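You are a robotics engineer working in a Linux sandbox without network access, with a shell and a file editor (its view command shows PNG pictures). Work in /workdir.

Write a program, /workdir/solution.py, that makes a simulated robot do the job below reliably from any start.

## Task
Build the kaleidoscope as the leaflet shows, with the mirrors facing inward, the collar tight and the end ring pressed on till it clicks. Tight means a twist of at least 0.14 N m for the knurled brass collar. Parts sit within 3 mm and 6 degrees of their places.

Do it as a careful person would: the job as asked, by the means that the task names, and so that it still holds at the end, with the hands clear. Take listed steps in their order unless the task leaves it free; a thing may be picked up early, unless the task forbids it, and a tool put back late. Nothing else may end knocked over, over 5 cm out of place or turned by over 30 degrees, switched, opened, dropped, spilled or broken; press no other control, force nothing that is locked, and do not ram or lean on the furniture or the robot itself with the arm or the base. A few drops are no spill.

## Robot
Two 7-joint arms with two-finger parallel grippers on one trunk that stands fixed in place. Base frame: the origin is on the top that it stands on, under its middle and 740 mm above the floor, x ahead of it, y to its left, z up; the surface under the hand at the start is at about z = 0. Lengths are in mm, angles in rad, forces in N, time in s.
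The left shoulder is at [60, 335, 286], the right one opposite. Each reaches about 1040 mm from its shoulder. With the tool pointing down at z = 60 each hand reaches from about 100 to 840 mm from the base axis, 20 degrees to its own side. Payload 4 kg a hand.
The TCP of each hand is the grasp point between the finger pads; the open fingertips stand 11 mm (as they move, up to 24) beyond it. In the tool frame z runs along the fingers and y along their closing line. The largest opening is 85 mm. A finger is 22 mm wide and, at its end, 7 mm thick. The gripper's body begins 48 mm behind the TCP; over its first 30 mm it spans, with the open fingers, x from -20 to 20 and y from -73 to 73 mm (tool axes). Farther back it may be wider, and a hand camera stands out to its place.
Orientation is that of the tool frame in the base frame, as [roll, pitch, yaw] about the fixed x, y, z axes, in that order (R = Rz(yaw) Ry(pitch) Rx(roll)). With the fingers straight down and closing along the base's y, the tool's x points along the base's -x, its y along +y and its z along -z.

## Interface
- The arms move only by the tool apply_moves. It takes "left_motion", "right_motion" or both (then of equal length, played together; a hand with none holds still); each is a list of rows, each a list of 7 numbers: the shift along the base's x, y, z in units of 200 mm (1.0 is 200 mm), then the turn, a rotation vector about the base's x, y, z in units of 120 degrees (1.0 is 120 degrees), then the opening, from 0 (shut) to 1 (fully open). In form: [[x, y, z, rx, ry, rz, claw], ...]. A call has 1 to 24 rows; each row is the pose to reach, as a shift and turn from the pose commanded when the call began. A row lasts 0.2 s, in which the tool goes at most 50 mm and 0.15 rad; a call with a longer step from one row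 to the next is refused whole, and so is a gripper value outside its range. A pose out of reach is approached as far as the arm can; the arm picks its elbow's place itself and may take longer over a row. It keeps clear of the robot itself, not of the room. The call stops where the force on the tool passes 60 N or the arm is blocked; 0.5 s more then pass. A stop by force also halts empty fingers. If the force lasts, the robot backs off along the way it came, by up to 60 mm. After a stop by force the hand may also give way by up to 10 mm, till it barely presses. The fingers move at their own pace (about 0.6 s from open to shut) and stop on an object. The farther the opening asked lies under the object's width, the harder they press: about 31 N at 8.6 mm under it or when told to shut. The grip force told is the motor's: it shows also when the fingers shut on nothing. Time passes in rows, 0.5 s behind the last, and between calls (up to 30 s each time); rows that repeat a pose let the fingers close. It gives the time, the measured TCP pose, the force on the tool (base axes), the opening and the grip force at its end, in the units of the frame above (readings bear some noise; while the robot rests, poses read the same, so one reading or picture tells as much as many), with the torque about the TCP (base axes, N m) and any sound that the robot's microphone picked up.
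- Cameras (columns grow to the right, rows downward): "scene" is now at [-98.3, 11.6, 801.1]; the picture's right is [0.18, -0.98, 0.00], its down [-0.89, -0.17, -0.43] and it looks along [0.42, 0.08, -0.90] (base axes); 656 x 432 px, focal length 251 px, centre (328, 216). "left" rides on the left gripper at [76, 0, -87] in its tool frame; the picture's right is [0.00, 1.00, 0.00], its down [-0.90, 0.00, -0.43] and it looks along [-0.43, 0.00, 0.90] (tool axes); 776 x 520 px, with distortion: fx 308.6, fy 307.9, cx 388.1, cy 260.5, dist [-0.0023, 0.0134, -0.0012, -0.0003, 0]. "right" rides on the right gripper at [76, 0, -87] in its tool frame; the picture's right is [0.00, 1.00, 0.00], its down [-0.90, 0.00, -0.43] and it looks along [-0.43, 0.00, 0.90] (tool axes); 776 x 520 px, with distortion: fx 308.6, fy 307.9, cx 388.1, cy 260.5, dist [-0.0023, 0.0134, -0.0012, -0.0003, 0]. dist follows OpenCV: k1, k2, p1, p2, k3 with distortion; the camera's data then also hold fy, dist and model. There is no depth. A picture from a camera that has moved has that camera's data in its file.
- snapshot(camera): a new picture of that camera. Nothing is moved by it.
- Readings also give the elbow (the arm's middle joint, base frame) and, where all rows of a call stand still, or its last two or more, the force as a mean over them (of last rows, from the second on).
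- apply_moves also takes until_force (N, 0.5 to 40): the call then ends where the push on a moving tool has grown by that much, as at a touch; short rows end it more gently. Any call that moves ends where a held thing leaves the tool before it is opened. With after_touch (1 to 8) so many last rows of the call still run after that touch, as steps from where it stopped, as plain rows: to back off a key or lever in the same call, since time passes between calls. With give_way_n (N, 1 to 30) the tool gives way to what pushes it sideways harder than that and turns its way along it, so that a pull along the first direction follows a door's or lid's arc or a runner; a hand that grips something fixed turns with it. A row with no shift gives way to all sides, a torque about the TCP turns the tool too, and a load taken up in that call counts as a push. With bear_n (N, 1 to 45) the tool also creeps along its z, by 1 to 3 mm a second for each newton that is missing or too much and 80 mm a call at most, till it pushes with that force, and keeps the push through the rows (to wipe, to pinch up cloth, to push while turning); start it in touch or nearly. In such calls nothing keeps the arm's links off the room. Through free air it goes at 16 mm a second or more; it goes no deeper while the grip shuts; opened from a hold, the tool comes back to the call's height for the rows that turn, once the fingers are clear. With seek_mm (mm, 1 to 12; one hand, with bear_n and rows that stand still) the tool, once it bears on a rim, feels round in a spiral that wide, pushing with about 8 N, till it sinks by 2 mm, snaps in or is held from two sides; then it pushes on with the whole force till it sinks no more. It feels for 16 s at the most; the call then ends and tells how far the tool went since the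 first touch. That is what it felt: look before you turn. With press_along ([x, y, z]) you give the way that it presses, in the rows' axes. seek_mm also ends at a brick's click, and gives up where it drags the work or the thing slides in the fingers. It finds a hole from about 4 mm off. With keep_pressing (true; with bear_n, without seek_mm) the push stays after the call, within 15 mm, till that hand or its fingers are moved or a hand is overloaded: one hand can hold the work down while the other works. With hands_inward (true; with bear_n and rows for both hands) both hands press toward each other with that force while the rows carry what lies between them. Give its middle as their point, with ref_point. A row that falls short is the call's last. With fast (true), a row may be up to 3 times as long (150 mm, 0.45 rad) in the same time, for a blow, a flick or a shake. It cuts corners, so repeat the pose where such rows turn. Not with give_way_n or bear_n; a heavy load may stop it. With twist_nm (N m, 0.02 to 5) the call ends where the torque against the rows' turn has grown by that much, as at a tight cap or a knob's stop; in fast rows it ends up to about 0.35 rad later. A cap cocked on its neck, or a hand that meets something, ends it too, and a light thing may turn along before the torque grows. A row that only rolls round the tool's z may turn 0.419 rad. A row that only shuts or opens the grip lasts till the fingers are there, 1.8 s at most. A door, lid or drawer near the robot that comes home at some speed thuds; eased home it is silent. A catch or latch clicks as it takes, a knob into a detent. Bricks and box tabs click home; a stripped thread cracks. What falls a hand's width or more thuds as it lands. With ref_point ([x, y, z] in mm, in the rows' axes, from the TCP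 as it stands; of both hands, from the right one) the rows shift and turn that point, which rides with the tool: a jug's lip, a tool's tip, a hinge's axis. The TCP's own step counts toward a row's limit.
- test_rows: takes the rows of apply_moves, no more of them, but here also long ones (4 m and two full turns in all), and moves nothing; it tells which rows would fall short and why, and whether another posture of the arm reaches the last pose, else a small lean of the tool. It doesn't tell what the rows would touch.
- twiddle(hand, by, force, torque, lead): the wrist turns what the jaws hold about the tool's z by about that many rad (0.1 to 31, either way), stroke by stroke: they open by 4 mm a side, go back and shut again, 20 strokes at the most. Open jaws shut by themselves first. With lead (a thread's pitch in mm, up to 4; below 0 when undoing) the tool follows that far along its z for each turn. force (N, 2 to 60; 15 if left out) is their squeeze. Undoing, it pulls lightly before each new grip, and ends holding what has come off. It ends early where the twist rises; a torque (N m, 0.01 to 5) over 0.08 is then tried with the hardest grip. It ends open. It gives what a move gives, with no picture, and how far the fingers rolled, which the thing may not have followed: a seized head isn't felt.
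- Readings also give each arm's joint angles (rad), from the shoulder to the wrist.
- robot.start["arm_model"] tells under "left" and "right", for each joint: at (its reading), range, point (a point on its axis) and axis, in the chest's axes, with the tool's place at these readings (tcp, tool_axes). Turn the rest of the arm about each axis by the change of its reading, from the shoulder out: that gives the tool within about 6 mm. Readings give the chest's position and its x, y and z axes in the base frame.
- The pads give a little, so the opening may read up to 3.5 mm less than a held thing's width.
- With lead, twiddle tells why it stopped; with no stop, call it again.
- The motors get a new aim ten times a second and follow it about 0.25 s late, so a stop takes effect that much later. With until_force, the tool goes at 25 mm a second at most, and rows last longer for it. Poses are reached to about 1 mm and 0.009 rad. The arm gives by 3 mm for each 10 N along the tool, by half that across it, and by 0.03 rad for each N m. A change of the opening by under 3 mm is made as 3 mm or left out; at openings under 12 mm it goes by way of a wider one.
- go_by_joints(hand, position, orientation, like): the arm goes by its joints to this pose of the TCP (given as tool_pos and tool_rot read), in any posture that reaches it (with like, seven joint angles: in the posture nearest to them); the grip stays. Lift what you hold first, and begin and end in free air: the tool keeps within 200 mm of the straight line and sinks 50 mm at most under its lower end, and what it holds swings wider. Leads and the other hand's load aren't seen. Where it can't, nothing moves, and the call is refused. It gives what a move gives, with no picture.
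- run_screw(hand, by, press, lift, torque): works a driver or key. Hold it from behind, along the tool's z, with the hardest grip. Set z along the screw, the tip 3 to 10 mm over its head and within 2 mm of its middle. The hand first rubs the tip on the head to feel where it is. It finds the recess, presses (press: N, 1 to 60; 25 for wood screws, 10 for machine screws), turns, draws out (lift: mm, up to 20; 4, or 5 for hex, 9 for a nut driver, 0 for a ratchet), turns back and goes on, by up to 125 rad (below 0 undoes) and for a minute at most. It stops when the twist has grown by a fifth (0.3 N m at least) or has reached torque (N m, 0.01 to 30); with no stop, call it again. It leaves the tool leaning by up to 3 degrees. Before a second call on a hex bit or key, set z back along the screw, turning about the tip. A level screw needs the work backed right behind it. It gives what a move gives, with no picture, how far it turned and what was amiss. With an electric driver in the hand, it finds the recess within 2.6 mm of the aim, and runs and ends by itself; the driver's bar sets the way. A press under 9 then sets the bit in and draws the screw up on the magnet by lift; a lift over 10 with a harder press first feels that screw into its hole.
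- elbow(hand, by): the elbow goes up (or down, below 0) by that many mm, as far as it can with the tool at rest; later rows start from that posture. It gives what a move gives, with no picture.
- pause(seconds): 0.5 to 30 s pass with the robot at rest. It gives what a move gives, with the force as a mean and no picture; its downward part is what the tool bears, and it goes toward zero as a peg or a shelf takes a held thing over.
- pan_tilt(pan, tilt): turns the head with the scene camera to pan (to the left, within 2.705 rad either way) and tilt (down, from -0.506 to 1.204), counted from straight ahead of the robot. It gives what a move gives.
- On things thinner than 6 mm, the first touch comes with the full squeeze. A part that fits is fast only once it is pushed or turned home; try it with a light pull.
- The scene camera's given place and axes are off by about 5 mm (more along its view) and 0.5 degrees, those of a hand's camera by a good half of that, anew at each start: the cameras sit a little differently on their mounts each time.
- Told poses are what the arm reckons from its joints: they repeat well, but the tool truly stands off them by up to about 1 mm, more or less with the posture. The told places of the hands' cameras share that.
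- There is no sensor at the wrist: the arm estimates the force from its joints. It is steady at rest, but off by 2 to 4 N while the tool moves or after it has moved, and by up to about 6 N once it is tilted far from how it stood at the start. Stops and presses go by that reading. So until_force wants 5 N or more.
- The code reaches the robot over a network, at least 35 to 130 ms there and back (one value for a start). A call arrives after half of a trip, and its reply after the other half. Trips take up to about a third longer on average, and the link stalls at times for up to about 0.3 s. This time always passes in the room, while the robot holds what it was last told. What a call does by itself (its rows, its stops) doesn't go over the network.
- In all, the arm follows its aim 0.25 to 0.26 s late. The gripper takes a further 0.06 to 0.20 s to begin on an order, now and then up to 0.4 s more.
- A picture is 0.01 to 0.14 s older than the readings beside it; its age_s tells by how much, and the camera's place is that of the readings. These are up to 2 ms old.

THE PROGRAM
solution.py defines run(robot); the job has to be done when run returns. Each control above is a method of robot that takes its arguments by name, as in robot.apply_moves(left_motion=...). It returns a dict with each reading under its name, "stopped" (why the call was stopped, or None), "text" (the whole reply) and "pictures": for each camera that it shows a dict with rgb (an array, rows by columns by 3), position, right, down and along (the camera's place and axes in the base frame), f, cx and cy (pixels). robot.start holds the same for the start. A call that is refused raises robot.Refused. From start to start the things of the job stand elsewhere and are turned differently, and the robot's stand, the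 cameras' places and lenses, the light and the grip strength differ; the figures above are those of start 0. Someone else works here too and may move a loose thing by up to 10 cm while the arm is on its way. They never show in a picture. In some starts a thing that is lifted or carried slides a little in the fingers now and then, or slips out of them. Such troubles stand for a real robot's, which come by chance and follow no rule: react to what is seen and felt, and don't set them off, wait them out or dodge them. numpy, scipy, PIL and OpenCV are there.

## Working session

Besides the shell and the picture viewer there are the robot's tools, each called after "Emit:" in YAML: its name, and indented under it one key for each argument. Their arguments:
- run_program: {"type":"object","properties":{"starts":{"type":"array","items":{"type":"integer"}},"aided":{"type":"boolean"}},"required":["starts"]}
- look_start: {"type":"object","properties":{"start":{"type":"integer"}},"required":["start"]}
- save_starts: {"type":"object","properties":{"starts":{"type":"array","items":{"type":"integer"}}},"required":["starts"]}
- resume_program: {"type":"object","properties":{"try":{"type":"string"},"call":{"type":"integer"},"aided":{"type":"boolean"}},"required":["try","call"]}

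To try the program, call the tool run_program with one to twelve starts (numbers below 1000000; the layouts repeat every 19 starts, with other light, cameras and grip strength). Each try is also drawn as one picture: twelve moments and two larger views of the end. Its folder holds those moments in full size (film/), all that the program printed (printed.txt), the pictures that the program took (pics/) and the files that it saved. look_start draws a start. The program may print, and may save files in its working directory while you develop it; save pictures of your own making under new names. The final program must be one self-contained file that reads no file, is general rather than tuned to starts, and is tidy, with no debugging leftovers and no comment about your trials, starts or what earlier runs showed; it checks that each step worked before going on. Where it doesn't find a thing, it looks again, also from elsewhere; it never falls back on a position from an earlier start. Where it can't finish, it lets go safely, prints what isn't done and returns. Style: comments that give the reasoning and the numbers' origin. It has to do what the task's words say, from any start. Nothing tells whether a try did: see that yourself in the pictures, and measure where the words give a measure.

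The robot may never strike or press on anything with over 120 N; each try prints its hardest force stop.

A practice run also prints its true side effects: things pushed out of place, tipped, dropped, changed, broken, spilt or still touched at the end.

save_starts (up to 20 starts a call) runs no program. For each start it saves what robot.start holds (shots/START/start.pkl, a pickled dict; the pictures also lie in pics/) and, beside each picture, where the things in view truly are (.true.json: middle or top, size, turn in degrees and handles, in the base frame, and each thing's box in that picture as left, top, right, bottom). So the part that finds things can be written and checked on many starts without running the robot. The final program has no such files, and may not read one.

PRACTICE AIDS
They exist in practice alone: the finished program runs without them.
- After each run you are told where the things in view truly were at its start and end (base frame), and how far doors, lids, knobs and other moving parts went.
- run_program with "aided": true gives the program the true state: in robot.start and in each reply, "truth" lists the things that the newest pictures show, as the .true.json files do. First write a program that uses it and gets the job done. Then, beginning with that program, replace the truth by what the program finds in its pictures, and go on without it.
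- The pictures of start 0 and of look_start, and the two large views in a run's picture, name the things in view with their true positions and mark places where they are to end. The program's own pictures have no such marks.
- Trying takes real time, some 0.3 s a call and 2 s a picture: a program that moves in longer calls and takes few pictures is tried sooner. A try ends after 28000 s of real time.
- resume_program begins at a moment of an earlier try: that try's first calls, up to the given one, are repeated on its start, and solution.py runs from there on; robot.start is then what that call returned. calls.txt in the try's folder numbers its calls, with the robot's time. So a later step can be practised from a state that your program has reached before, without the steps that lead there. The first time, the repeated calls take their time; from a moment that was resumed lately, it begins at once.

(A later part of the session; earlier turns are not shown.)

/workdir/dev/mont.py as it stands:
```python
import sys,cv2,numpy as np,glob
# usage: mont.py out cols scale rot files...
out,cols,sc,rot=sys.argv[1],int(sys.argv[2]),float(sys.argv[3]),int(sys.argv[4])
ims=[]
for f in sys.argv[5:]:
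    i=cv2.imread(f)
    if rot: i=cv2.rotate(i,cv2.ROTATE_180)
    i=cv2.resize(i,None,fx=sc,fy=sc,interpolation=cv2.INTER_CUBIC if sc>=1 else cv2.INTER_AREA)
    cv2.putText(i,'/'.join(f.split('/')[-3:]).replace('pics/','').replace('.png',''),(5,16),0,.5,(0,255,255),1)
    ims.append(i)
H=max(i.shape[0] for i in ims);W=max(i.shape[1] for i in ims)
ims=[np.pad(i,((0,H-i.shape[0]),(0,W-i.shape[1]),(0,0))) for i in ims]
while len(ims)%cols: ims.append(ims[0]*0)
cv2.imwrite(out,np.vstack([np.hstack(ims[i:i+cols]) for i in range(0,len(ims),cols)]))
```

Emit:
run_program:
  starts: [0]

```text
start 0: the program ran to its end; ended at 70 s after 56 calls; force stops 0; side effects: none; picture: runs/003_start0/film.png
truly, at the start (base frame, mm): mirror strip middle [424.0, 403.0, 81.0], turned -135.0 degrees; mirror strip middle [378.0, 357.0, 81.0], turned -135.0 degrees; mirror strip middle [332.0, 311.0, 81.0], turned -135.0 degrees; clear round pane middle [180.0, 152.0, 40.0], turned -45.0 degrees; glass chip dish middle [113.0, 85.0, 28.0], turned -45.0 degrees; frosted round pane middle [244.0, 88.0, 40.0], turned -45.0 degrees; knurled brass collar middle [453.0, 283.0, 35.0], turned -45.0 degrees; red end ring middle [177.0, 21.0, 32.0], turned -45.0 degrees; kaleidoscope barrel middle [276.0, 219.0, 81.0], turned -135.0 degrees; kaleidoscope leaflet middle [534.0, 87.0, 133.0], turned -137.0 degrees
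truly, at the end (base frame, mm): mirror strip middle [424.0, 403.0, 81.0], turned -135.0 degrees; mirror strip middle [378.0, 357.0, 81.0], turned -135.0 degrees; mirror strip middle [332.0, 311.0, 81.0], turned -135.0 degrees; clear round pane middle [180.0, 152.0, 40.0], turned -45.0 degrees; glass chip dish middle [113.0, 85.0, 28.0], turned -45.0 degrees; frosted round pane middle [244.0, 88.0, 40.0], turned -45.0 degrees; knurled brass collar middle [494.0, 346.0, 35.0], turned -41.0 degrees; red end ring middle [177.0, 21.0, 32.0], turned -45.0 degrees; kaleidoscope barrel middle [276.0, 219.0, 81.0], turned -135.0 degrees; kaleidoscope work board middle [301.0, 194.0, 24.0], turned -135.0 degrees; kaleidoscope leaflet middle [534.0, 87.0, 133.0], turned -137.0 degrees; checked cloth middle [720.0, 518.0, 21.0], its own corners [[818.0, 454.0, 1.0], [692.0, 438.0, 1.0], [681.0, 539.0, 31.0], [802.0, 622.0, 1.0]], 27% lying open
6.1, 637.0] stop None pics []
v t 14.7 p [474.3 260.8  78.4] rot [3.14, -0.449, 2.358] F [1.2, -0.6, 0.9] M [0.09, 0.19, -0.07] w 85.1 0.2 q [0.592, 0.855, 0.49, 1.525, -0.124, 1.211, -2.477] el [329.1, 157.2, 559.0] stop None pics []
v t 19.7 p [297.9 197.5 150. ] rot [-3.131, -0.443, 2.352] F [0.5, 0.1, 1.5] M [-0.01, -0.06, 0.04] w 85.1 0.0 q [0.949, 0.496, 0.503, 1.944, -0.106, 1.185, -2.744] el [183.2, 169.0, 654.0] stop None pics []
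v t 23.8 p [289.3 207.1 177.3] rot [-3.135, -0.009, 2.356] F [0.5, -1.5, 1.6] M [0.37, 0.15, -0.09] w 85.1 0.0 q [0.984, 0.086, 0.545, 2.264, -0.065, 0.817, -2.752] el [87.0, 301.0, 704.9] stop None pics []
v t 30.9 p [293.2 224.3 176.9] rot [-3.134, -0.012, -2.88] F [0.9, -1.3, 2.1] M [0.23, 0.02, -0.11] w 85.1 0.0 q [1.623, 0.679, 1.864, 2.293, -0.71, 1.196, -2.772] el [59.0, 60.1, 609.1] stop None pics []
v t 34.3 p [256.8 228.2 210.3] rot [-3.106, 0.264, -3.14] F [1.0, -1.5, 0.8] M [0.31, -0.04, 0.12] w 85.1 0.0 q [2.108, 0.764, 2.443, 2.475, -0.672, 1.14, -2.463] el [-76.0, 69.0, 586.9] stop None pics []
v t 38.4 p [184.7 148.2 190.2] rot [3.14, 0.253, 2.351] F [-0.3, -0.8, 0.1] M [0.41, -0.11, 0.13] w 85.1 0.0 q [2.435, 0.799, 2.412, 2.531, -0.759, 1.192, -1.976] el [-161.2, 120.1, 575.9] stop None pics []
v t 43.6 p [127.   71.9  72.1] rot [3.141, -0.007, 2.353] F [-1.3, -1.3, 0.7] M [0.23, -0.18, 0.1] w 85.1 0.1 q [2.229, 0.791, 1.405, 2.428, -1.077, 0.922, -2.395] el [-117.1, 83.0, 577.0] stop None pics []
v t 49.6 p [248.2  83.4  81.5] rot [-3.14, 0.255, 2.355] F [-0.6, -1.1, 0.3] M [0.32, -0.23, 0.2] w 85.1 0.1 q [1.616, 0.435, 0.864, 2.527, -1.407, 0.318, -1.841] el [59.1, 148.0, 666.2] stop None pics []
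v t 55.0 p [189.9   8.3  79. ] rot [-3.136, -0.002, 2.358] F [1.0, -2.2, 1.5] M [0.49, 0.0, 0.06] w 85.1 0.1 q [1.972, 0.752, 1.189, 2.178, -0.953, 0.899, -2.541] el [-45.0, 57.8, 589.0] stop None pics []
v t 60.2 p [267.1 226.6 290.2] rot [3.137, -0.271, 2.356] F [0.4, -2.5, 0.0] M [0.49, -0.04, -0.06] w 85.1 0.1 q [1.929, 0.255, 1.677, 1.939, -0.106, 1.463, -2.55] el [32.1, 220.8, 691.2] stop None pics []
v t 66.0 p [362.  340.9 201.4] rot [-3.138, 0.081, -2.353] F [0.6, -0.5, 0.4] M [0.22, -0.07, 0.0] w 85.1 0.1 q [1.15, 0.824, 1.946, 2.18, -0.794, 1.326, -2.819] el [200.8, 49.9, 567.1] stop None pics []
v t 69.8 p [377.7 335.8 209. ] rot [3.108, 0.154, -1.726] F [0.8, -1.3, 0.8] M [0.25, -0.02, 0.02] w 85.1 0.1 q [0.831, 1.449, 2.405, 2.058, -0.949, 2.049, -3.065] el [354.0, 32.0, 333.1] stop None pics []
```

```bash
cd /workdir; P=runs/003_start0/pics; F=($(ls $P/*_left.png | tail -n +2)); echo ${#F[@]}; python3 dev/mont.py pics/a.png 2 1.25 1 ${F[@]:0:4}; python3 dev/mont.py pics/b.png 2 1.25 1 ${F[@]:4:4};python3 dev/mont.py pics/c.png 2 1 1 ${F[@]:8:6}
```

```text
14
```

View /workdir/pics/a.png

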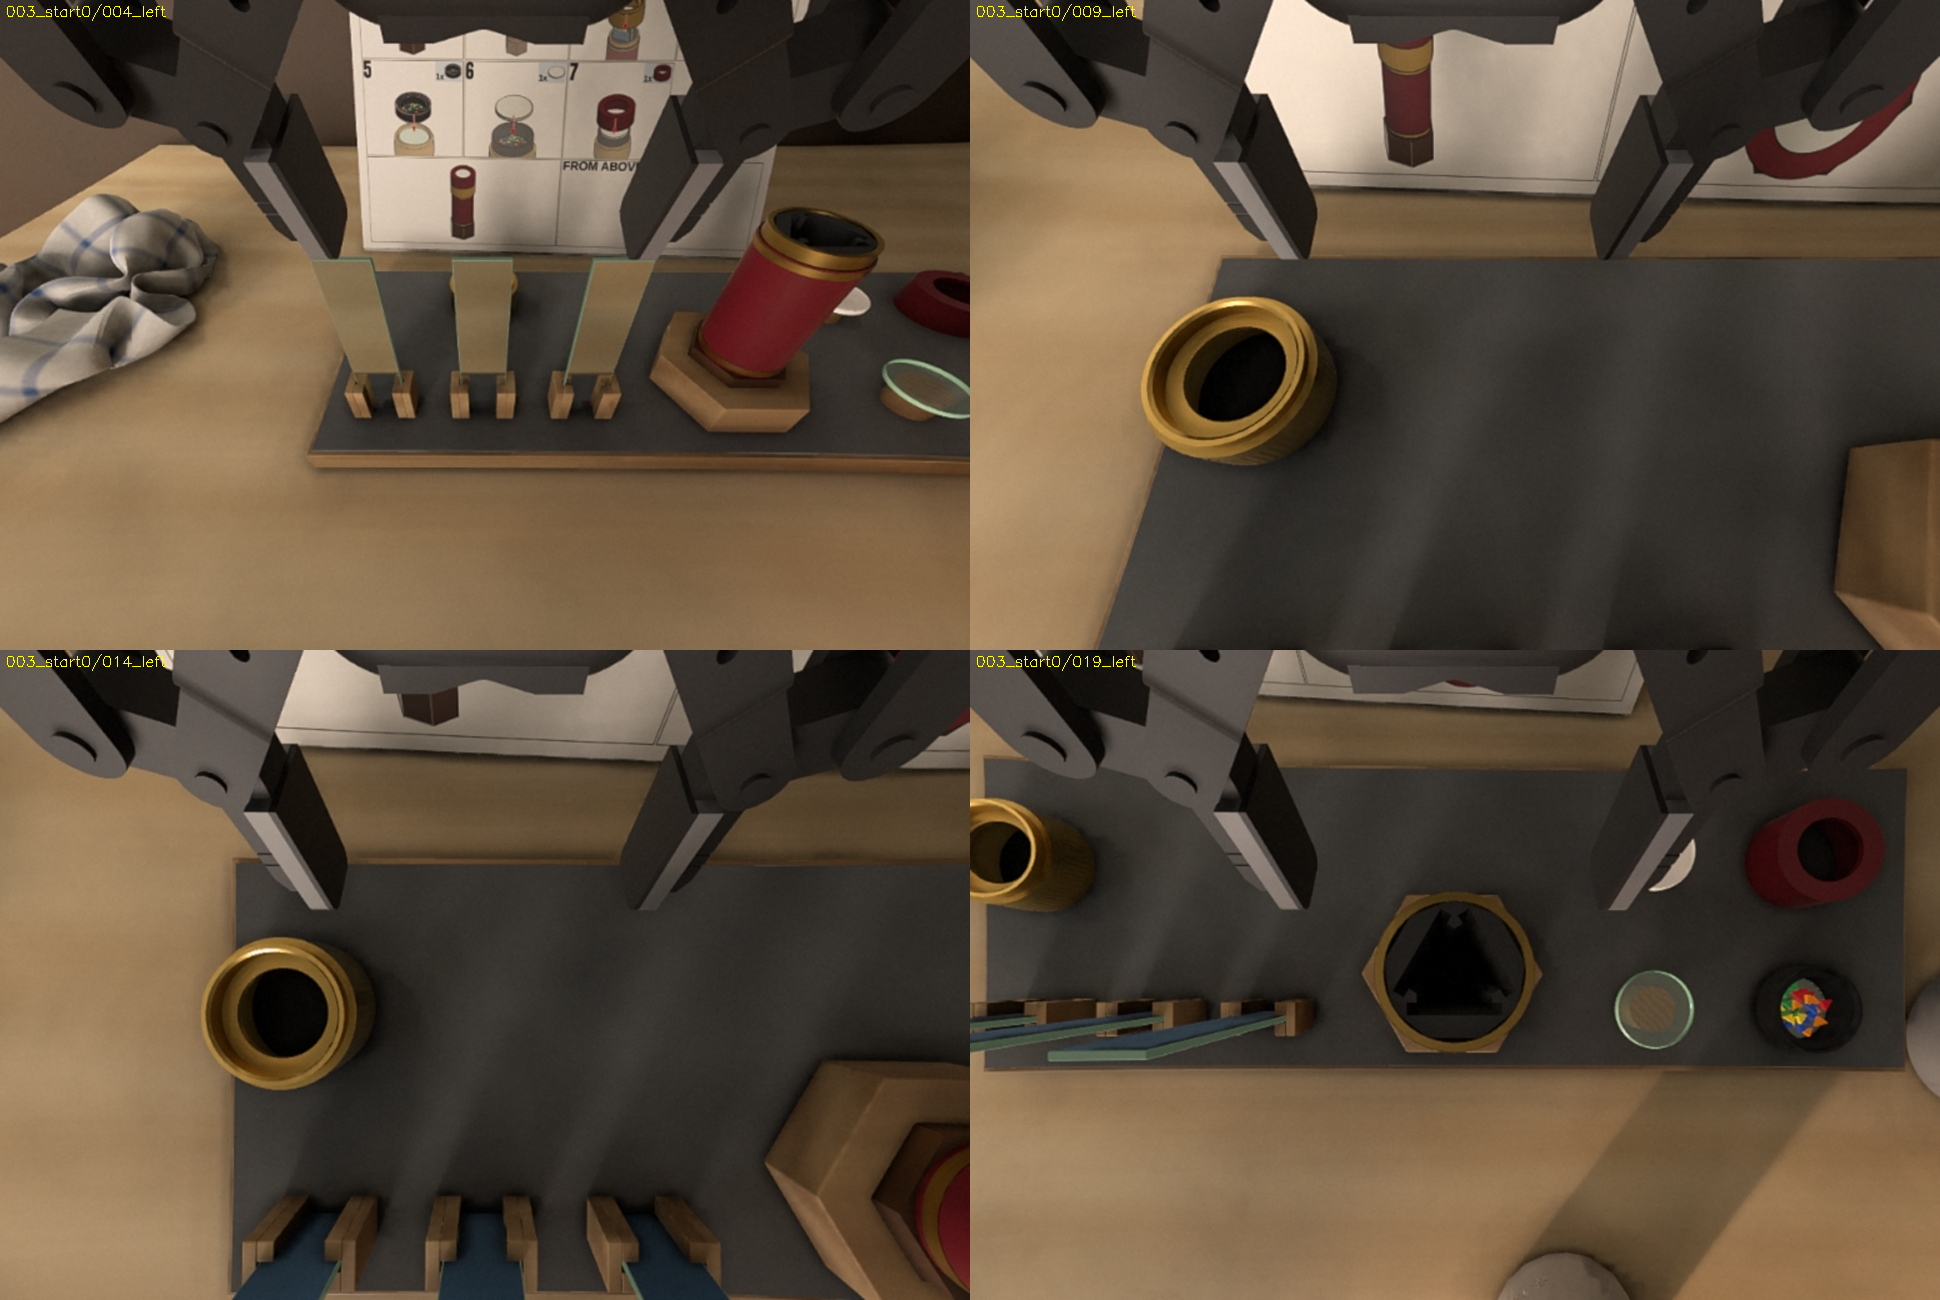

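View /workdir/pics/b.png

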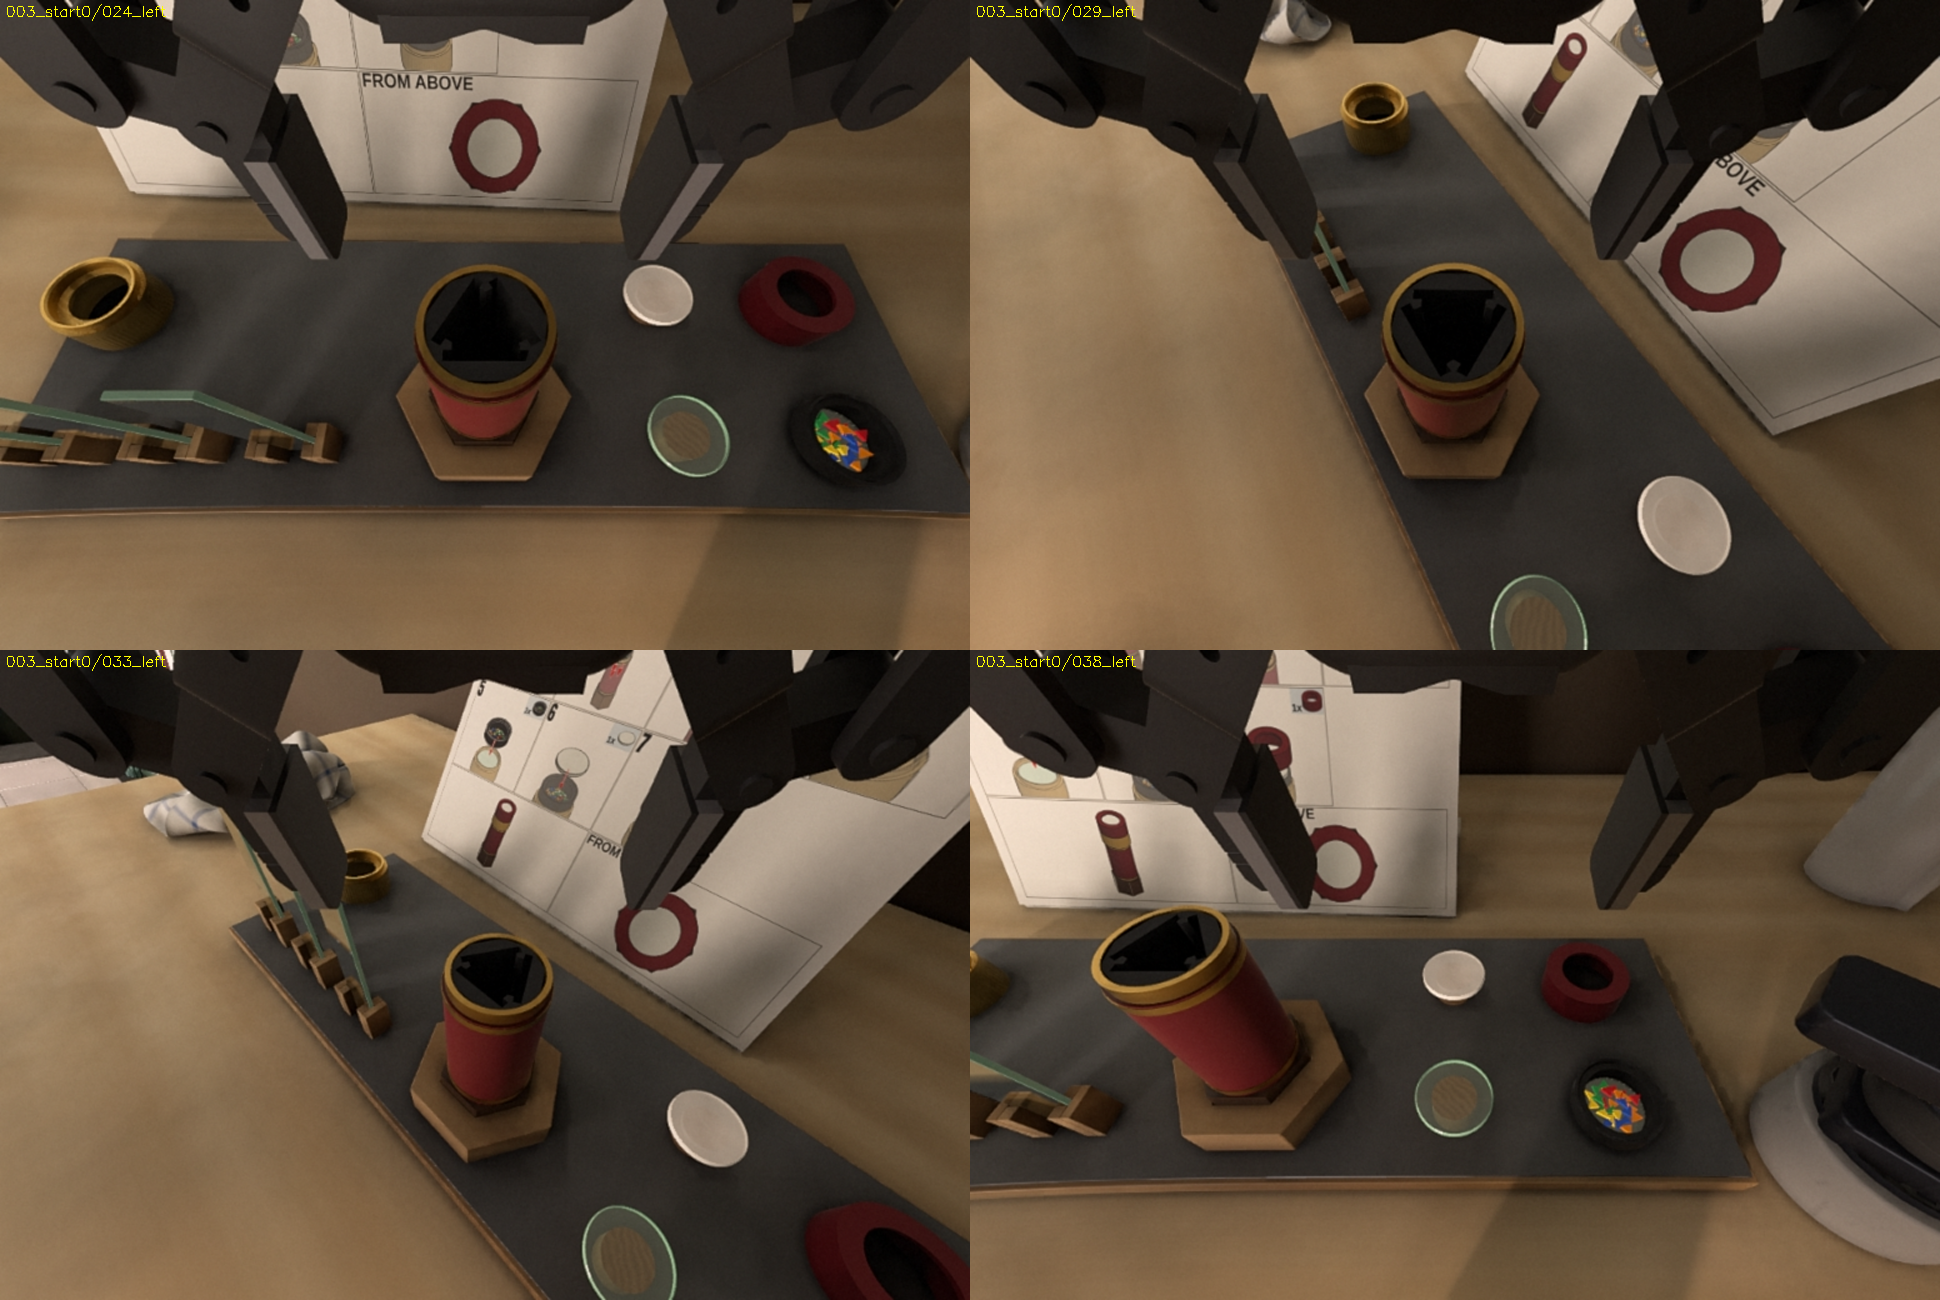

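View /workdir/pics/c.png

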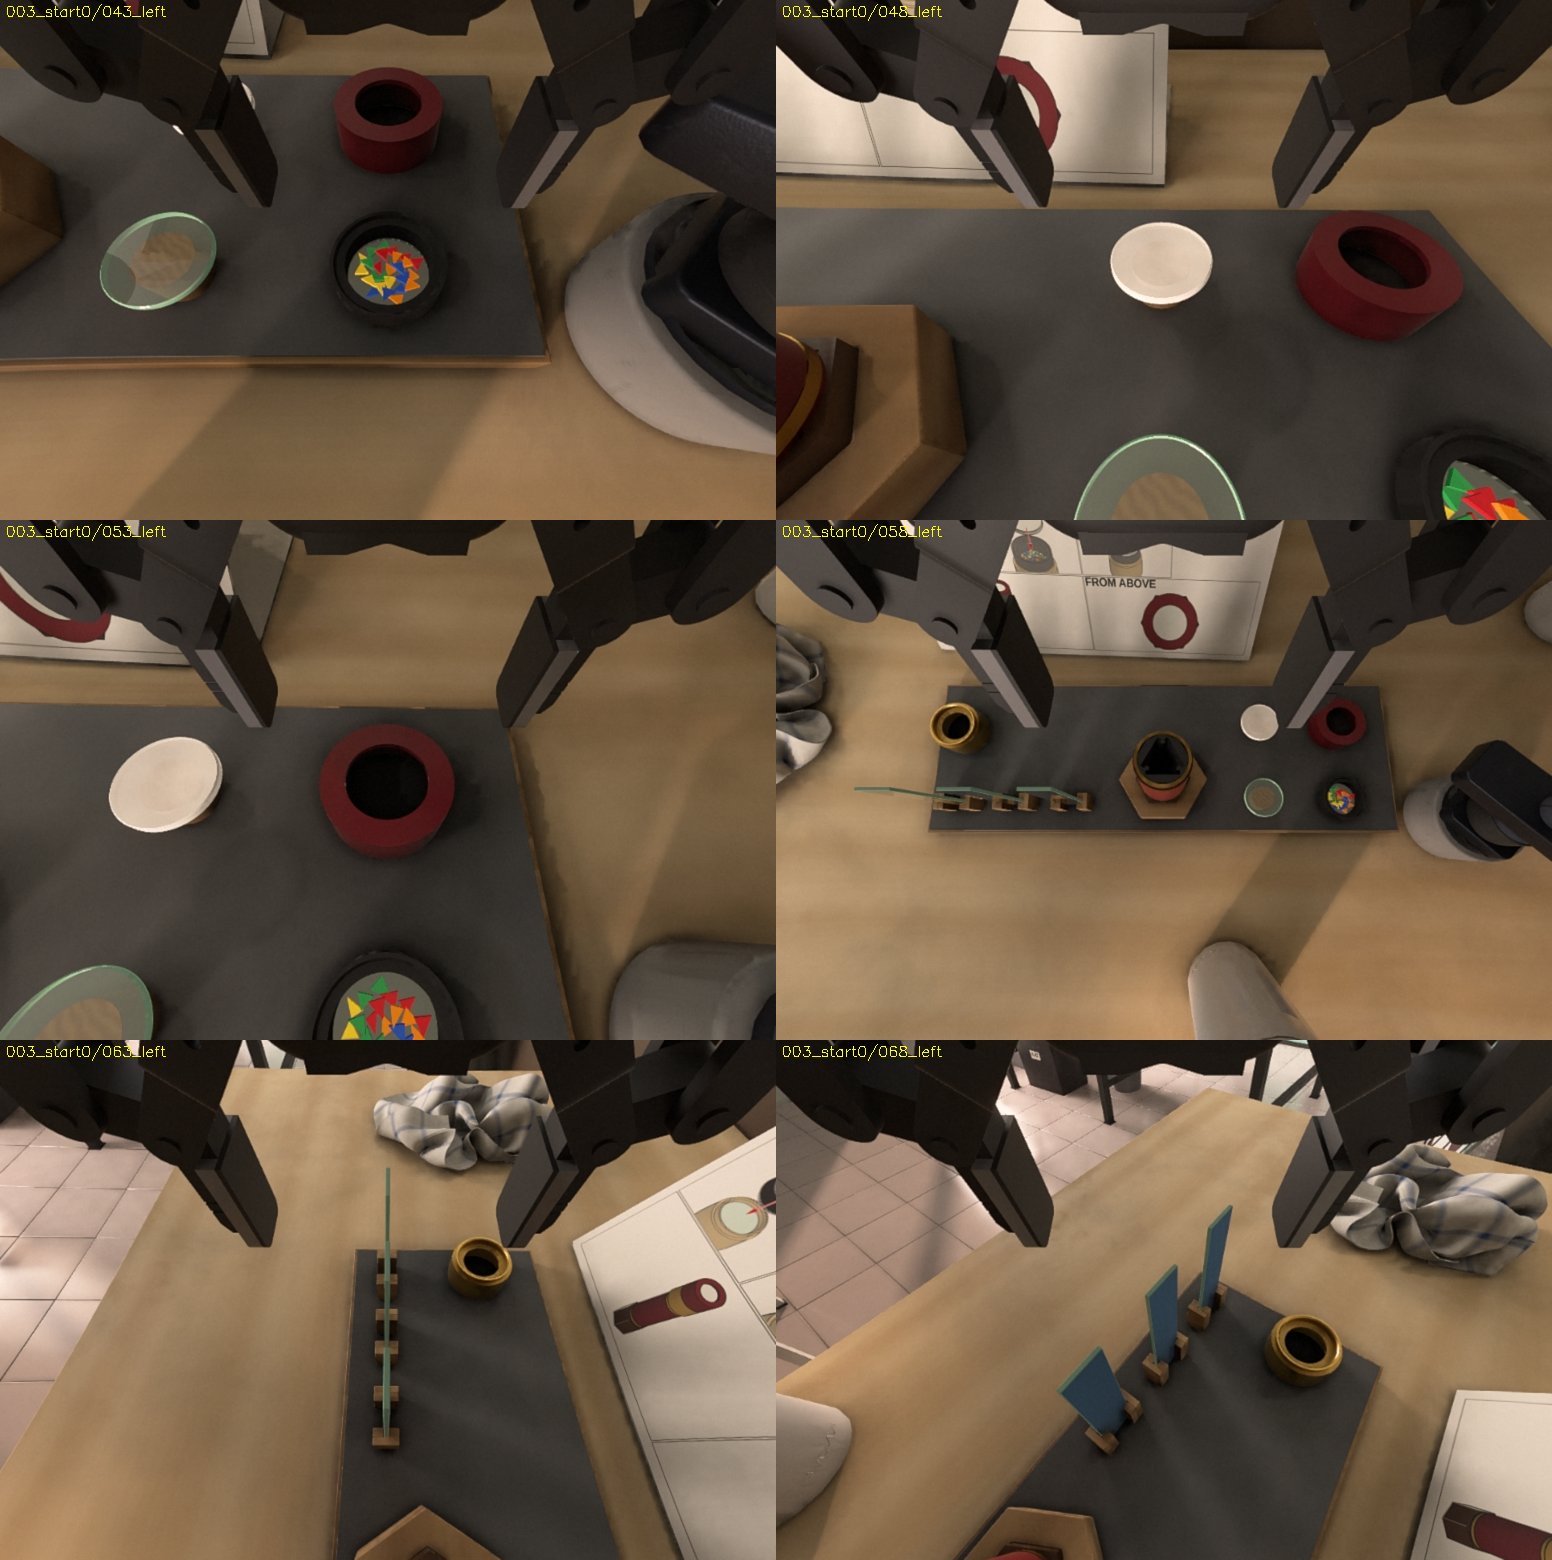

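```bash
cd /workdir; cat > dev/vis.py <<'E'
import numpy as np,cv2,json
from scipy.spatial.transform import Rotation as Rot
np.set_printoptions(precision=2,suppress=True,linewidth=150)
def load(f):
    c=json.load(open(f.replace('.png','.json')))
    c['rgb']=cv2.imread(f)[:,:,::-1].copy()
    for k in ('position','right','down','along'): c[k]=np.array(c[k],float)
    return c
def proj(c,P):
    d=np.asarray(P,float)-c['position']
    z=d@c['along'];x=d@c['right']/z;y=d@c['down']/z
    if 'dist' in c:
        k1,k2,p1,p2,k3=c['dist'];r=x*x+y*y;g=1+k1*r+k2*r*r+k3*r**3
        x,y=x*g+2*p1*x*y+p2*(r+2*x*x),y*g+p1*(r+2*y*y)+2*p2*x*y
    return np.stack([c['cx']+c['f']*x,c['cy']+c.get('fy',c['f'])*y],-1)
def rect(c,o,ex,ey,half,res):
    # picture: right=ex, down=ey
    a=np.arange(-half[0],half[0]+1e-6,res);b=np.arange(-half[1],half[1]+1e-6,res)
    P=np.array(o)+a[None,:,None]*np.array(ex)+b[:,None,None]*np.array(ey)
    uv=proj(c,P).astype(np.float32)
    return cv2.remap(c['rgb'],uv[...,0],uv[...,1],cv2.INTER_CUBIC)
def grid(im,half,res,step=5):
    im=np.ascontiguousarray(im)
    for a in np.arange(-100,101,step):
        for b in np.arange(-100,101,step):
            cv2.circle(im,(int(round((a+half[0])/res)),int(round((b+half[1])/res))),2 if a==0 or b==0 else 1,(0,255,255),-1)
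    return im
def gam(im,g=.45,k=1): return (np.clip((im/255.*k),0,1)**g*255).astype(np.uint8)
def save(f,im): cv2.imwrite(f,im[:,:,::-1])
E
cat > t2.py <<'E'
import sys;sys.path.insert(0,'dev')
from vis import *
X=np.array([1,-1,0])/2**.5;Y=np.array([1,1,0])/2**.5
o=[]
for n in ('019','024','029'):
    c=load(f'runs/003_start0/pics/{n}_left.png')
    o.append(grid(gam(rect(c,[276,219,142],-Y,-X,(30,30),.1),.5,3),(30,30),.1))
save('pics/a.png',np.hstack(o))
E
python3 t2.py
```

```text
(no output)
```

View /workdir/pics/a.png

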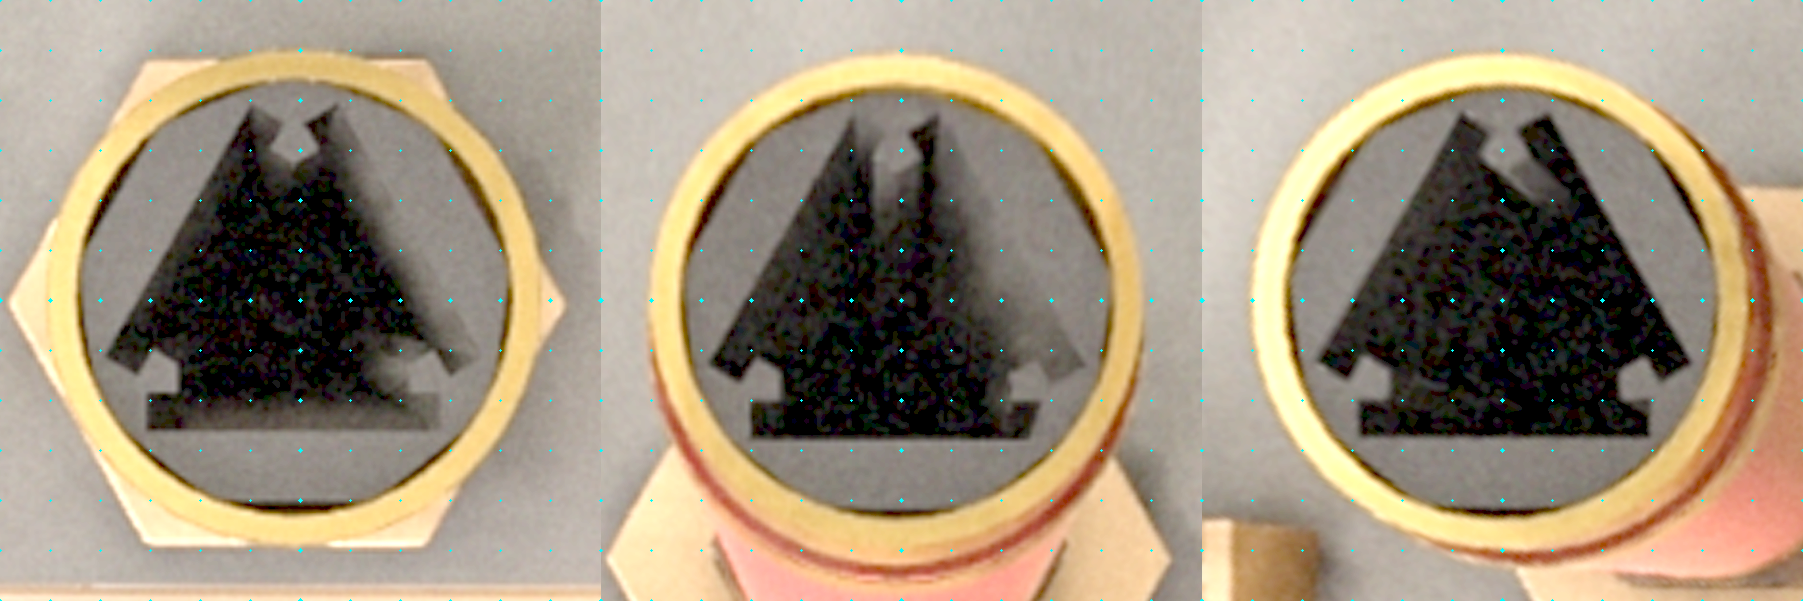

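```bash
cd /workdir; cat > dev/lib1.py <<'E'
import numpy as np, cv2, pickle
from scipy.spatial.transform import Rotation as Rot
np.set_printoptions(precision=2,suppress=True,linewidth=170)
def rz(a): return Rot.from_euler('z',a,degrees=True).as_matrix()
def tool(az,tilt=0):
    return rz(az)@Rot.from_euler('y',-tilt,degrees=True).as_matrix()@np.diag([-1.,1,-1])
def tip(w): return 10.5+np.sqrt(57.1**2-(w/2-5)**2)-43
KNOWN=None
class Arm:
    def __init__(s,robot,hand):
        s.r=robot;s.h=hand;s.last=robot.start;s.claw=min(1,s.last[hand+'_grip_width']/85)
        if s.last[hand+'_grip_force']>10: s.claw=0
        s.base=np.array([60,330 if hand=='left' else -330])
    @property
    def p(s): return np.array(s.last[s.h+'_tool_pos'],float)
    @property
    def R(s): return Rot.from_euler('xyz',s.last[s.h+'_tool_rot']).as_matrix()
    @property
    def F(s): return np.array(s.last[s.h+'_force'],float)
    @property
    def w(s): return s.last[s.h+'_grip_width']
    @property
    def az(s):
        y=s.R[:,1];return np.degrees(np.arctan2(y[1],y[0]))-90
    def rel(s,p,az):
        d=np.array(p[:2])-s.base
        return (az-np.degrees(np.arctan2(d[1],d[0])))%360
    def show(s,tag='',q=False):
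        L=s.last;h=s.h
        ex=[l for l in L['text'].split('\n') if not l.startswith(('left_','right_','chest','head','time_s','left joints','right joints'))]
        print(tag,'t',L['time_s'],'p',s.p,'z',s.R[:2,2]*1000,'az %.2f'%s.az,'F',L[h+'_force'],'M',L[h+'_moment'],'w',L[h+'_grip_width'],L[h+'_grip_force'],*(['q',L[h+'_joint angles']] if q else []),*ex)
    def rows(s,rows,**kw):
        s.last=s.r.apply_moves(**{s.h+'_motion':[[float(x) for x in r] for r in rows]},**kw)
        return s.last
    def step(s,d=(0,0,0),w=(0,0,0),n=None,hold=1,mm=None,**kw):
        if mm is not None: s.claw=min(1,mm/85)
        d=np.array(d,float);w=np.array(w,float)
        n=n or max(1,int(np.ceil(max(np.linalg.norm(d)/30,np.linalg.norm(w)/.12))))
        rows=[[*(d*i/n/200),*(w*i/n/np.radians(120)),s.claw] for i in range(1,n+1)]
        return s.rows(rows+[rows[-1]]*hold,**kw)
    def go(s,p,az=None,tilt=0,mm=None,fine=0):
        if mm is not None: s.claw=min(1,mm/85)
        p=np.array(p,float)
        az=s.az if az is None else az
        p0,R0,a0=s.p,s.R,s.az
        q7=s.last[s.h+'_joint angles'][6]
        r0=s.rel(p0,a0); nat=180-np.degrees(q7)
        r0+=360*round((nat-r0)/360)
        d0,d1=p0[:2]-s.base,p[:2]-s.base
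        da=s.rel(p,az)-r0+((np.degrees(np.arctan2(d1[1],d1[0])-np.arctan2(d0[1],d0[0]))+180)%360-180)
        if abs((az-a0+180)%360-180)<20: da=(az-a0+180)%360-180
        e=Rot.from_matrix((rz(da)@R0).T@tool(az,tilt)).as_rotvec()
        n=max(1,int(np.ceil(max(np.linalg.norm(p-p0)/40,(abs(np.radians(da))+np.linalg.norm(e))/.13))))
        path=[(p0+(p-p0)*i/n,rz(da*i/n)@R0@Rot.from_rotvec(e*i/n).as_matrix()) for i in range(n+1)]
        k=0
        while k<n:
            m=min(n-k,20);a,A=path[k]
            rows=[[*((b-a)/200),*(Rot.from_matrix(B@A.T).as_rotvec()/np.radians(120)),s.claw] for b,B in path[k+1:k+m+1]]
            k+=m
            s.rows(rows+[rows[-1]]*(k==n))
            if s.last['stopped']: print('STOP',s.last['stopped']);return
        for i in range(fine):
            d=p-s.p;w=Rot.from_matrix(tool(az,tilt)@s.R.T).as_rotvec()
            print('   err',d,w*1000)
            if np.abs(d).max()<.15 and np.abs(w).max()<.0012: break
            s.step(d,w,hold=1)
    def snap(s,cam=None):
        r=s.r.snapshot(camera=cam or s.h)
        return r['pictures'][cam or s.h]
E
cat dev/lib1.py > solution.py; cat >> solution.py <<'E'
def run(robot):
    A=Arm(robot,'left')
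    B=np.array([276,219,0.]); yaw=-45
    W=lambda x,y,z:B+rz(yaw)@[x,y,z]
    A.go(W(60,80,300),yaw+270,fine=4);A.show('a',1)
    A.go(W(70,80,100),yaw+270,mm=0,fine=4);A.show('a',1)
    for w in (0,44,57):
        A.go(W(70,80,20+tip(w)+8),yaw+270,mm=w,fine=2)
        A.step([0,0,-14],n=20,hold=0,until_force=5);A.show('touch %d exp %.1f'%(w,20+tip(w)))
        A.step(hold=2);A.show('  rest')
        A.step([0,0,10])
    A.go(W(70,80,220),yaw+270,mm=30)
    A.go(W(-25,105,200),yaw+270,fine=4);A.snap()
    A.go(W(-25,105,142-15+tip(3)),yaw+270,fine=4);A.snap()
    A.step(mm=0,hold=3);A.show('grip');A.snap()
    A.step([0,0,40],n=5);A.show('lift');A.snap()
    A.go(W(-25,105,290),yaw+270);A.show('up')
    b=np.radians(300)
    c=np.array([np.cos(b),np.sin(b)])*11.3
    A.go(W(*c,290),yaw+210,fine=4);A.show('over',1);A.snap()
    A.go(W(*c,142+122-15+tip(3)+3),yaw+210,fine=5);A.show('over',1);A.snap()
    A.step([0,0,-10],n=20,hold=0,until_force=5);A.show('in');A.snap()
E
```

```text
(no output)
```

Emit:
run_program:
  starts: [0]

```text
start 0: the program ran to its end; ended at 74 s after 61 calls; force stops 0; side effects: scope mirror3 is still touched; picture: runs/004_start0/film.png
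truly, at the start (base frame, mm): mirror strip middle [424.0, 403.0, 81.0], turned -135.0 degrees; mirror strip middle [378.0, 357.0, 81.0], turned -135.0 degrees; mirror strip middle [332.0, 311.0, 81.0], turned -135.0 degrees; clear round pane middle [180.0, 152.0, 40.0], turned -45.0 degrees; glass chip dish middle [113.0, 85.0, 28.0], turned -45.0 degrees; frosted round pane middle [244.0, 88.0, 40.0], turned -45.0 degrees; knurled brass collar middle [453.0, 283.0, 35.0], turned -45.0 degrees; red end ring middle [177.0, 21.0, 32.0], turned -45.0 degrees; kaleidoscope barrel middle [276.0, 219.0, 81.0], turned -135.0 degrees; kaleidoscope leaflet middle [534.0, 87.0, 133.0], turned -137.0 degrees
truly, at the end (base frame, mm): mirror strip middle [424.0, 403.0, 81.0], turned -135.0 degrees; mirror strip middle [378.0, 357.0, 81.0], turned -135.0 degrees; mirror strip middle [271.0, 209.0, 203.0], turned 165.0 degrees; clear round pane middle [180.0, 152.0, 40.0], turned -45.0 degrees; glass chip dish middle [113.0, 85.0, 28.0], turned -45.0 degrees; frosted round pane middle [244.0, 88.0, 40.0], turned -45.0 degrees; knurled brass collar middle [453.0, 283.0, 35.0], turned -45.0 degrees; red end ring middle [177.0, 21.0, 32.0], turned -45.0 degrees; kaleidoscope barrel middle [276.0, 219.0, 81.0], turned -135.0 degrees; kaleidoscope work board middle [301.0, 194.0, 24.0], turned -135.0 degrees; kaleidoscope leaflet middle [534.0, 87.0, 133.0], turned -137.0 degrees
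topped in row 15 (left hand): the force on the tool changed by as much as was asked; the commanded pose now lies on the row's line, as far along as the tool got
  rest t 31.4 p [382.5 226.6  42. ] z [-1.   -3.25] az -135.02 F [0.2, -0.3, 1.9] M [0.11, 0.05, -0.01] w 43.9 0.3
   err [-0.23 -0.63  0.14] [ 3.25 -1.    0.4 ]
   err [-0.83  0.47  0.04] [-4.66 -1.83  2.39]
touch 57 exp 39.5 t 38.7 p [382.2 225.5  39.5] z [ 1.84 -0.41] az -134.74 F [1.1, -0.9, 2.9] M [0.25, -0.07, -0.01] w 56.8 0.0 stopped in row 13 (left hand): the force on the tool changed by as much as was asked; the commanded pose now lies on the row's line, as far along as the tool got
  rest t 39.9 p [382.2 225.5  39.5] z [ 1.84 -0.41] az -134.74 F [1.2, -1.1, 2.9] M [0.28, -0.09, -0.01] w 56.8 0.0
   err [ 0.27  0.22 -0.4 ] [-2.54 -2.54 -3.6 ]
   err [-0.03  0.62 -0.4 ] [-3.95 -1.14 -5.61]
   err [-0.83 -0.58 -0.2 ] [4.66 0.41 3.39]
   err [ 0.37 -0.28 -0.1 ] [4.66 0.41 3.39]
   err [-0.03 -0.08  0.29] [-2.54 -2.54 -3.6 ]
   err [ 0.07  0.02 -0.21] [ 3.22  8.91 -5.58]
   err [-0.03  0.02 -0.11] [-2.55 -2.53  5.4 ]
   err [-0.03  0.32 -0.01] [ 3.96 -1.7  -1.61]
grip t 55.5 p [332.4 311.5 151.5] z [-1.84  6.07] az -134.91 F [0.3, -1.9, 1.2] M [0.47, -0.13, 0.16] w 2.6 25.9
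lift t 57.4 p [332.3 310.5 191.7] z [-3.26  6.07] az -134.91 F [0.6, 0.1, -1.3] M [0.2, 0.08, -0.06] w 2.6 26.1
up t 59.0 p [332.8 310.9 289.8] z [ 6.78 -1.12] az -134.91 F [-0.1, -1.3, -1.3] M [0.26, -0.07, 0.0] w 2.6 26.5
   err [-0.32 -0.31  0.  ] [ 5.06 -6.55  5.18]
   err [-0.22 -0.31  0.2 ] [-5.41  1.43 -4.8 ]
   err [ 0.78 -0.31  0.3 ] [-5.4   1.46  3.2 ]
   err [-0.52  0.59 -0.5 ] [4.51 2.93 3.21]
over t 65.6 p [273.4 208.6 289.7] z [ 2.96 -4.49] az -194.73 F [0.6, 0.3, 0.2] M [-0.09, 0.0, -0.03] w 2.6 25.9 q [0.487, -0.124, -0.019, 2.033, -0.005, 1.229, -0.248]
   err [-0.12 -0.31  0.09] [-2.7 -8.6 -5.8]
   err [0.28 0.59 0.09] [-5.4   1.46  3.2 ]
   err [ 0.28  0.09 -0.11] [4.25 1.96 3.21]
   err [ 0.28  0.09 -0.11] [4.25 1.96 3.21]
   err [-1.02 -0.21 -0.11] [-5.41  1.43 -4.8 ]
over t 71.8 p [272.8 208.3 276.3] z [-8.79  1.96] az -195.18 F [-0.8, -0.6, 0.0] M [0.23, -0.06, -0.13] w 2.6 26.1 q [0.487, -0.103, -0.023, 2.059, -0.003, 1.192, -0.244]
in t 74.3 p [272.4 208.3 273.4] z [-8.79  1.96] az -195.18 F [0.9, -1.1, 1.6] M [0.24, 0.0, -0.03] w 2.6 25.5 stopped in row 9 (left hand): the force on the tool changed by as much as was asked; the commanded pose now lies on the row's line, as far along as the tool got
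```

```bash
cd /workdir; cat runs/004*/printed.txt; ls runs/004*/pics/*.png
```

```text
   err [ 0.69  0.94 -0.3 ] [-3.96 -1.12  1.39]
   err [-0.11 -0.96 -0.6 ] [ 5.37 -0.29  0.39]
   err [-0.41  0.14  0.8 ] [-3.95 -1.13 -0.61]
   err [-0.41  0.24 -0.4 ] [6.78 1.12 0.39]
a t 8.7 p [374.4 232.8 299.2] z [0.29 2.54] az -135.02 F [1.0, -2.3, 0.3] M [0.39, 0.07, -0.07] w 85.1 0.0 q [0.391, 0.07, 0.099, 1.813, -0.005, 1.26, -1.075]
   err [ 0.37 -0.43 -0.9 ] [-4.66 -0.42  0.39]
   err [-0.63  0.27 -0.1 ] [3.96 3.95 1.4 ]
   err [0.37 0.27 1.  ] [3.96 3.95 1.4 ]
   err [-0.33 -0.63 -0.3 ] [-1.8  -7.5  -8.59]
a t 14.6 p [382.4 225.8 100.3] z [3.12 5.36] az -135.08 F [0.5, -1.2, 0.8] M [0.45, 0.04, -0.1] w 0.0 24.8 q [0.375, 0.403, 0.08, 2.157, -0.049, 0.583, -1.045]
   err [ 0.37 -0.63  0.38] [3.25 1.83 0.4 ]
   err [0.07 0.67 0.08] [3.25 1.83 1.4 ]
touch 0 exp 44.4 t 21.3 p [382.8 226.9  43.8] z [-8.2   3.96] az -135.02 F [0.2, -2.3, 3.7] M [0.24, -0.05, -0.01] w 0.0 24.9 stopped in row 15 (left hand): the force on the tool changed by as much as was asked; the commanded pose now lies on the row's line, as far along as the tool got
  rest t 22.6 p [382.8 226.9  43.8] z [-8.19  3.97] az -135.08 F [0.3, -2.6, 3.8] M [0.27, -0.07, -0.01] w 0.0 25.1
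   err [-0.13  0.27  0.61] [2.54 6.78 0.41]
   err [ 0.07  0.27 -0.19] [-5.37 -2.54  0.39]
touch 44 exp 42.0 t 30.2 p [382.5 226.6  41.9] z [-1.   -3.25] az -135.02 F [0.3, -0.5, 2.1] M [0.12, 0.05, -0.01] w 43.9 0.1 stopped in row 15 (left hand): the force on the tool changed by as much as was asked; the commanded pose now lies on the row's line, as far along as the tool got
  rest t 31.4 p [382.5 226.6  42. ] z [-1.   -3.25] az -135.02 F [0.2, -0.3, 1.9] M [0.11, 0.05, -0.01] w 43.9 0.3
   err [-0.23 -0.63  0.14] [ 3.25 -1.    0.4 ]
   err [-0.83  0.47  0.04] [-4.66 -1.83  2.39]
touch 57 exp 39.5 t 38.7 p [382.2 225.5  39.5] z [ 1.84 -0.41] az -134.74 F [1.1, -0.9, 2.9] M [0.25, -0.07, -0.01] w 56.8 0.0 stopped in row 13 (left hand): the force on the tool changed by as much as was asked; the commanded pose now lies on the row's line, as far along as the tool got
  rest t 39.9 p [382.2 225.5  39.5] z [ 1.84 -0.41] az -134.74 F [1.2, -1.1, 2.9] M [0.28, -0.09, -0.01] w 56.8 0.0
   err [ 0.27  0.22 -0.4 ] [-2.54 -2.54 -3.6 ]
   err [-0.03  0.62 -0.4 ] [-3.95 -1.14 -5.61]
   err [-0.83 -0.58 -0.2 ] [4.66 0.41 3.39]
   err [ 0.37 -0.28 -0.1 ] [4.66 0.41 3.39]
   err [-0.03 -0.08  0.29] [-2.54 -2.54 -3.6 ]
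   err [ 0.07  0.02 -0.21] [ 3.22  8.91 -5.58]
   err [-0.03  0.02 -0.11] [-2.55 -2.53  5.4 ]
   err [-0.03  0.32 -0.01] [ 3.96 -1.7  -1.61]
grip t 55.5 p [332.4 311.5 151.5] z [-1.84  6.07] az -134.91 F [0.3, -1.9, 1.2] M [0.47, -0.13, 0.16] w 2.6 25.9
lift t 57.4 p [332.3 310.5 191.7] z [-3.26  6.07] az -134.91 F [0.6, 0.1, -1.3] M [0.2, 0.08, -0.06] w 2.6 26.1
up t 59.0 p [332.8 310.9 289.8] z [ 6.78 -1.12] az -134.91 F [-0.1, -1.3, -1.3] M [0.26, -0.07, 0.0] w 2.6 26.5
   err [-0.32 -0.31  0.  ] [ 5.06 -6.55  5.18]
   err [-0.22 -0.31  0.2 ] [-5.41  1.43 -4.8 ]
   err [ 0.78 -0.31  0.3 ] [-5.4   1.46  3.2 ]
   err [-0.52  0.59 -0.5 ] [4.51 2.93 3.21]
over t 65.6 p [273.4 208.6 289.7] z [ 2.96 -4.49] az -194.73 F [0.6, 0.3, 0.2] M [-0.09, 0.0, -0.03] w 2.6 25.9 q [0.487, -0.124, -0.019, 2.033, -0.005, 1.229, -0.248]
   err [-0.12 -0.31  0.09] [-2.7 -8.6 -5.8]
   err [0.28 0.59 0.09] [-5.4   1.46  3.2 ]
   err [ 0.28  0.09 -0.11] [4.25 1.96 3.21]
   err [ 0.28  0.09 -0.11] [4.25 1.96 3.21]
   err [-1.02 -0.21 -0.11] [-5.41  1.43 -4.8 ]
over t 71.8 p [272.8 208.3 276.3] z [-8.79  1.96] az -195.18 F [-0.8, -0.6, 0.0] M [0.23, -0.06, -0.13] w 2.6 26.1 q [0.487, -0.103, -0.023, 2.059, -0.003, 1.192, -0.244]
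in t 74.3 p [272.4 208.3 273.4] z [-8.79  1.96] az -195.18 F [0.9, -1.1, 1.6] M [0.24, 0.0, -0.03] w 2.6 25.5 stopped in row 9 (left hand): the force on the tool changed by as much as was asked; the commanded pose now lies on the row's line, as far along as the tool got
runs/004_start0/pics/000_left.png
runs/004_start0/pics/000_right.png
runs/004_start0/pics/000_scene.png
runs/004_start0/pics/043_left.png
runs/004_start0/pics/050_left.png
runs/004_start0/pics/052_left.png
runs/004_start0/pics/055_left.png
runs/004_start0/pics/063_left.png
runs/004_start0/pics/071_left.png
runs/004_start0/pics/074_left.png
```

```bash
cd /workdir; P=runs/004_start0/pics; python3 dev/mont.py pics/a.png 2 1 1 $P/043_left.png $P/052_left.png $P/063_left.png $P/074_left.png
cat dev/lib1.py > solution.py; cat >> solution.py <<'E'
def run(robot):
    A=Arm(robot,'left')
    B=np.array([276,219,0.]); yaw=-45
    W=lambda x,y,z:B+rz(yaw)@[x,y,z]
    log=[]
    def rec(tag,cmd,pic=True):
        c=A.snap() if pic else None
        log.append((tag,cmd,{k:v for k,v in A.last.items() if k not in('pictures','text')},c))
    A.go(W(0,0,190),yaw+210);rec('go',None)
    for k in range(3):
        A.step(hold=1);rec('still',[0]*6)
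    for k in range(6):
        A.step([.2,0,0]);rec('x',[.2,0,0,0,0,0])
    for k in range(6):
        A.step([-.2,0,0]);rec('x',[-.2,0,0,0,0,0])
    for k in range(6):
        A.step(w=[.002,0,0]);rec('rx',[0,0,0,2,0,0])
    for k in range(6):
        A.step(w=[-.002,0,0]);rec('rx',[0,0,0,-2,0,0])
    for k in range(3):
        A.step([0,0,30]);rec('z',[0,0,30,0,0,0])
        A.step([0,0,-30]);rec('z',[0,0,-30,0,0,0])
    pickle.dump((robot.start['arm_model'],log),open('log.pkl','wb'))
E
```

```text
(no output)
```

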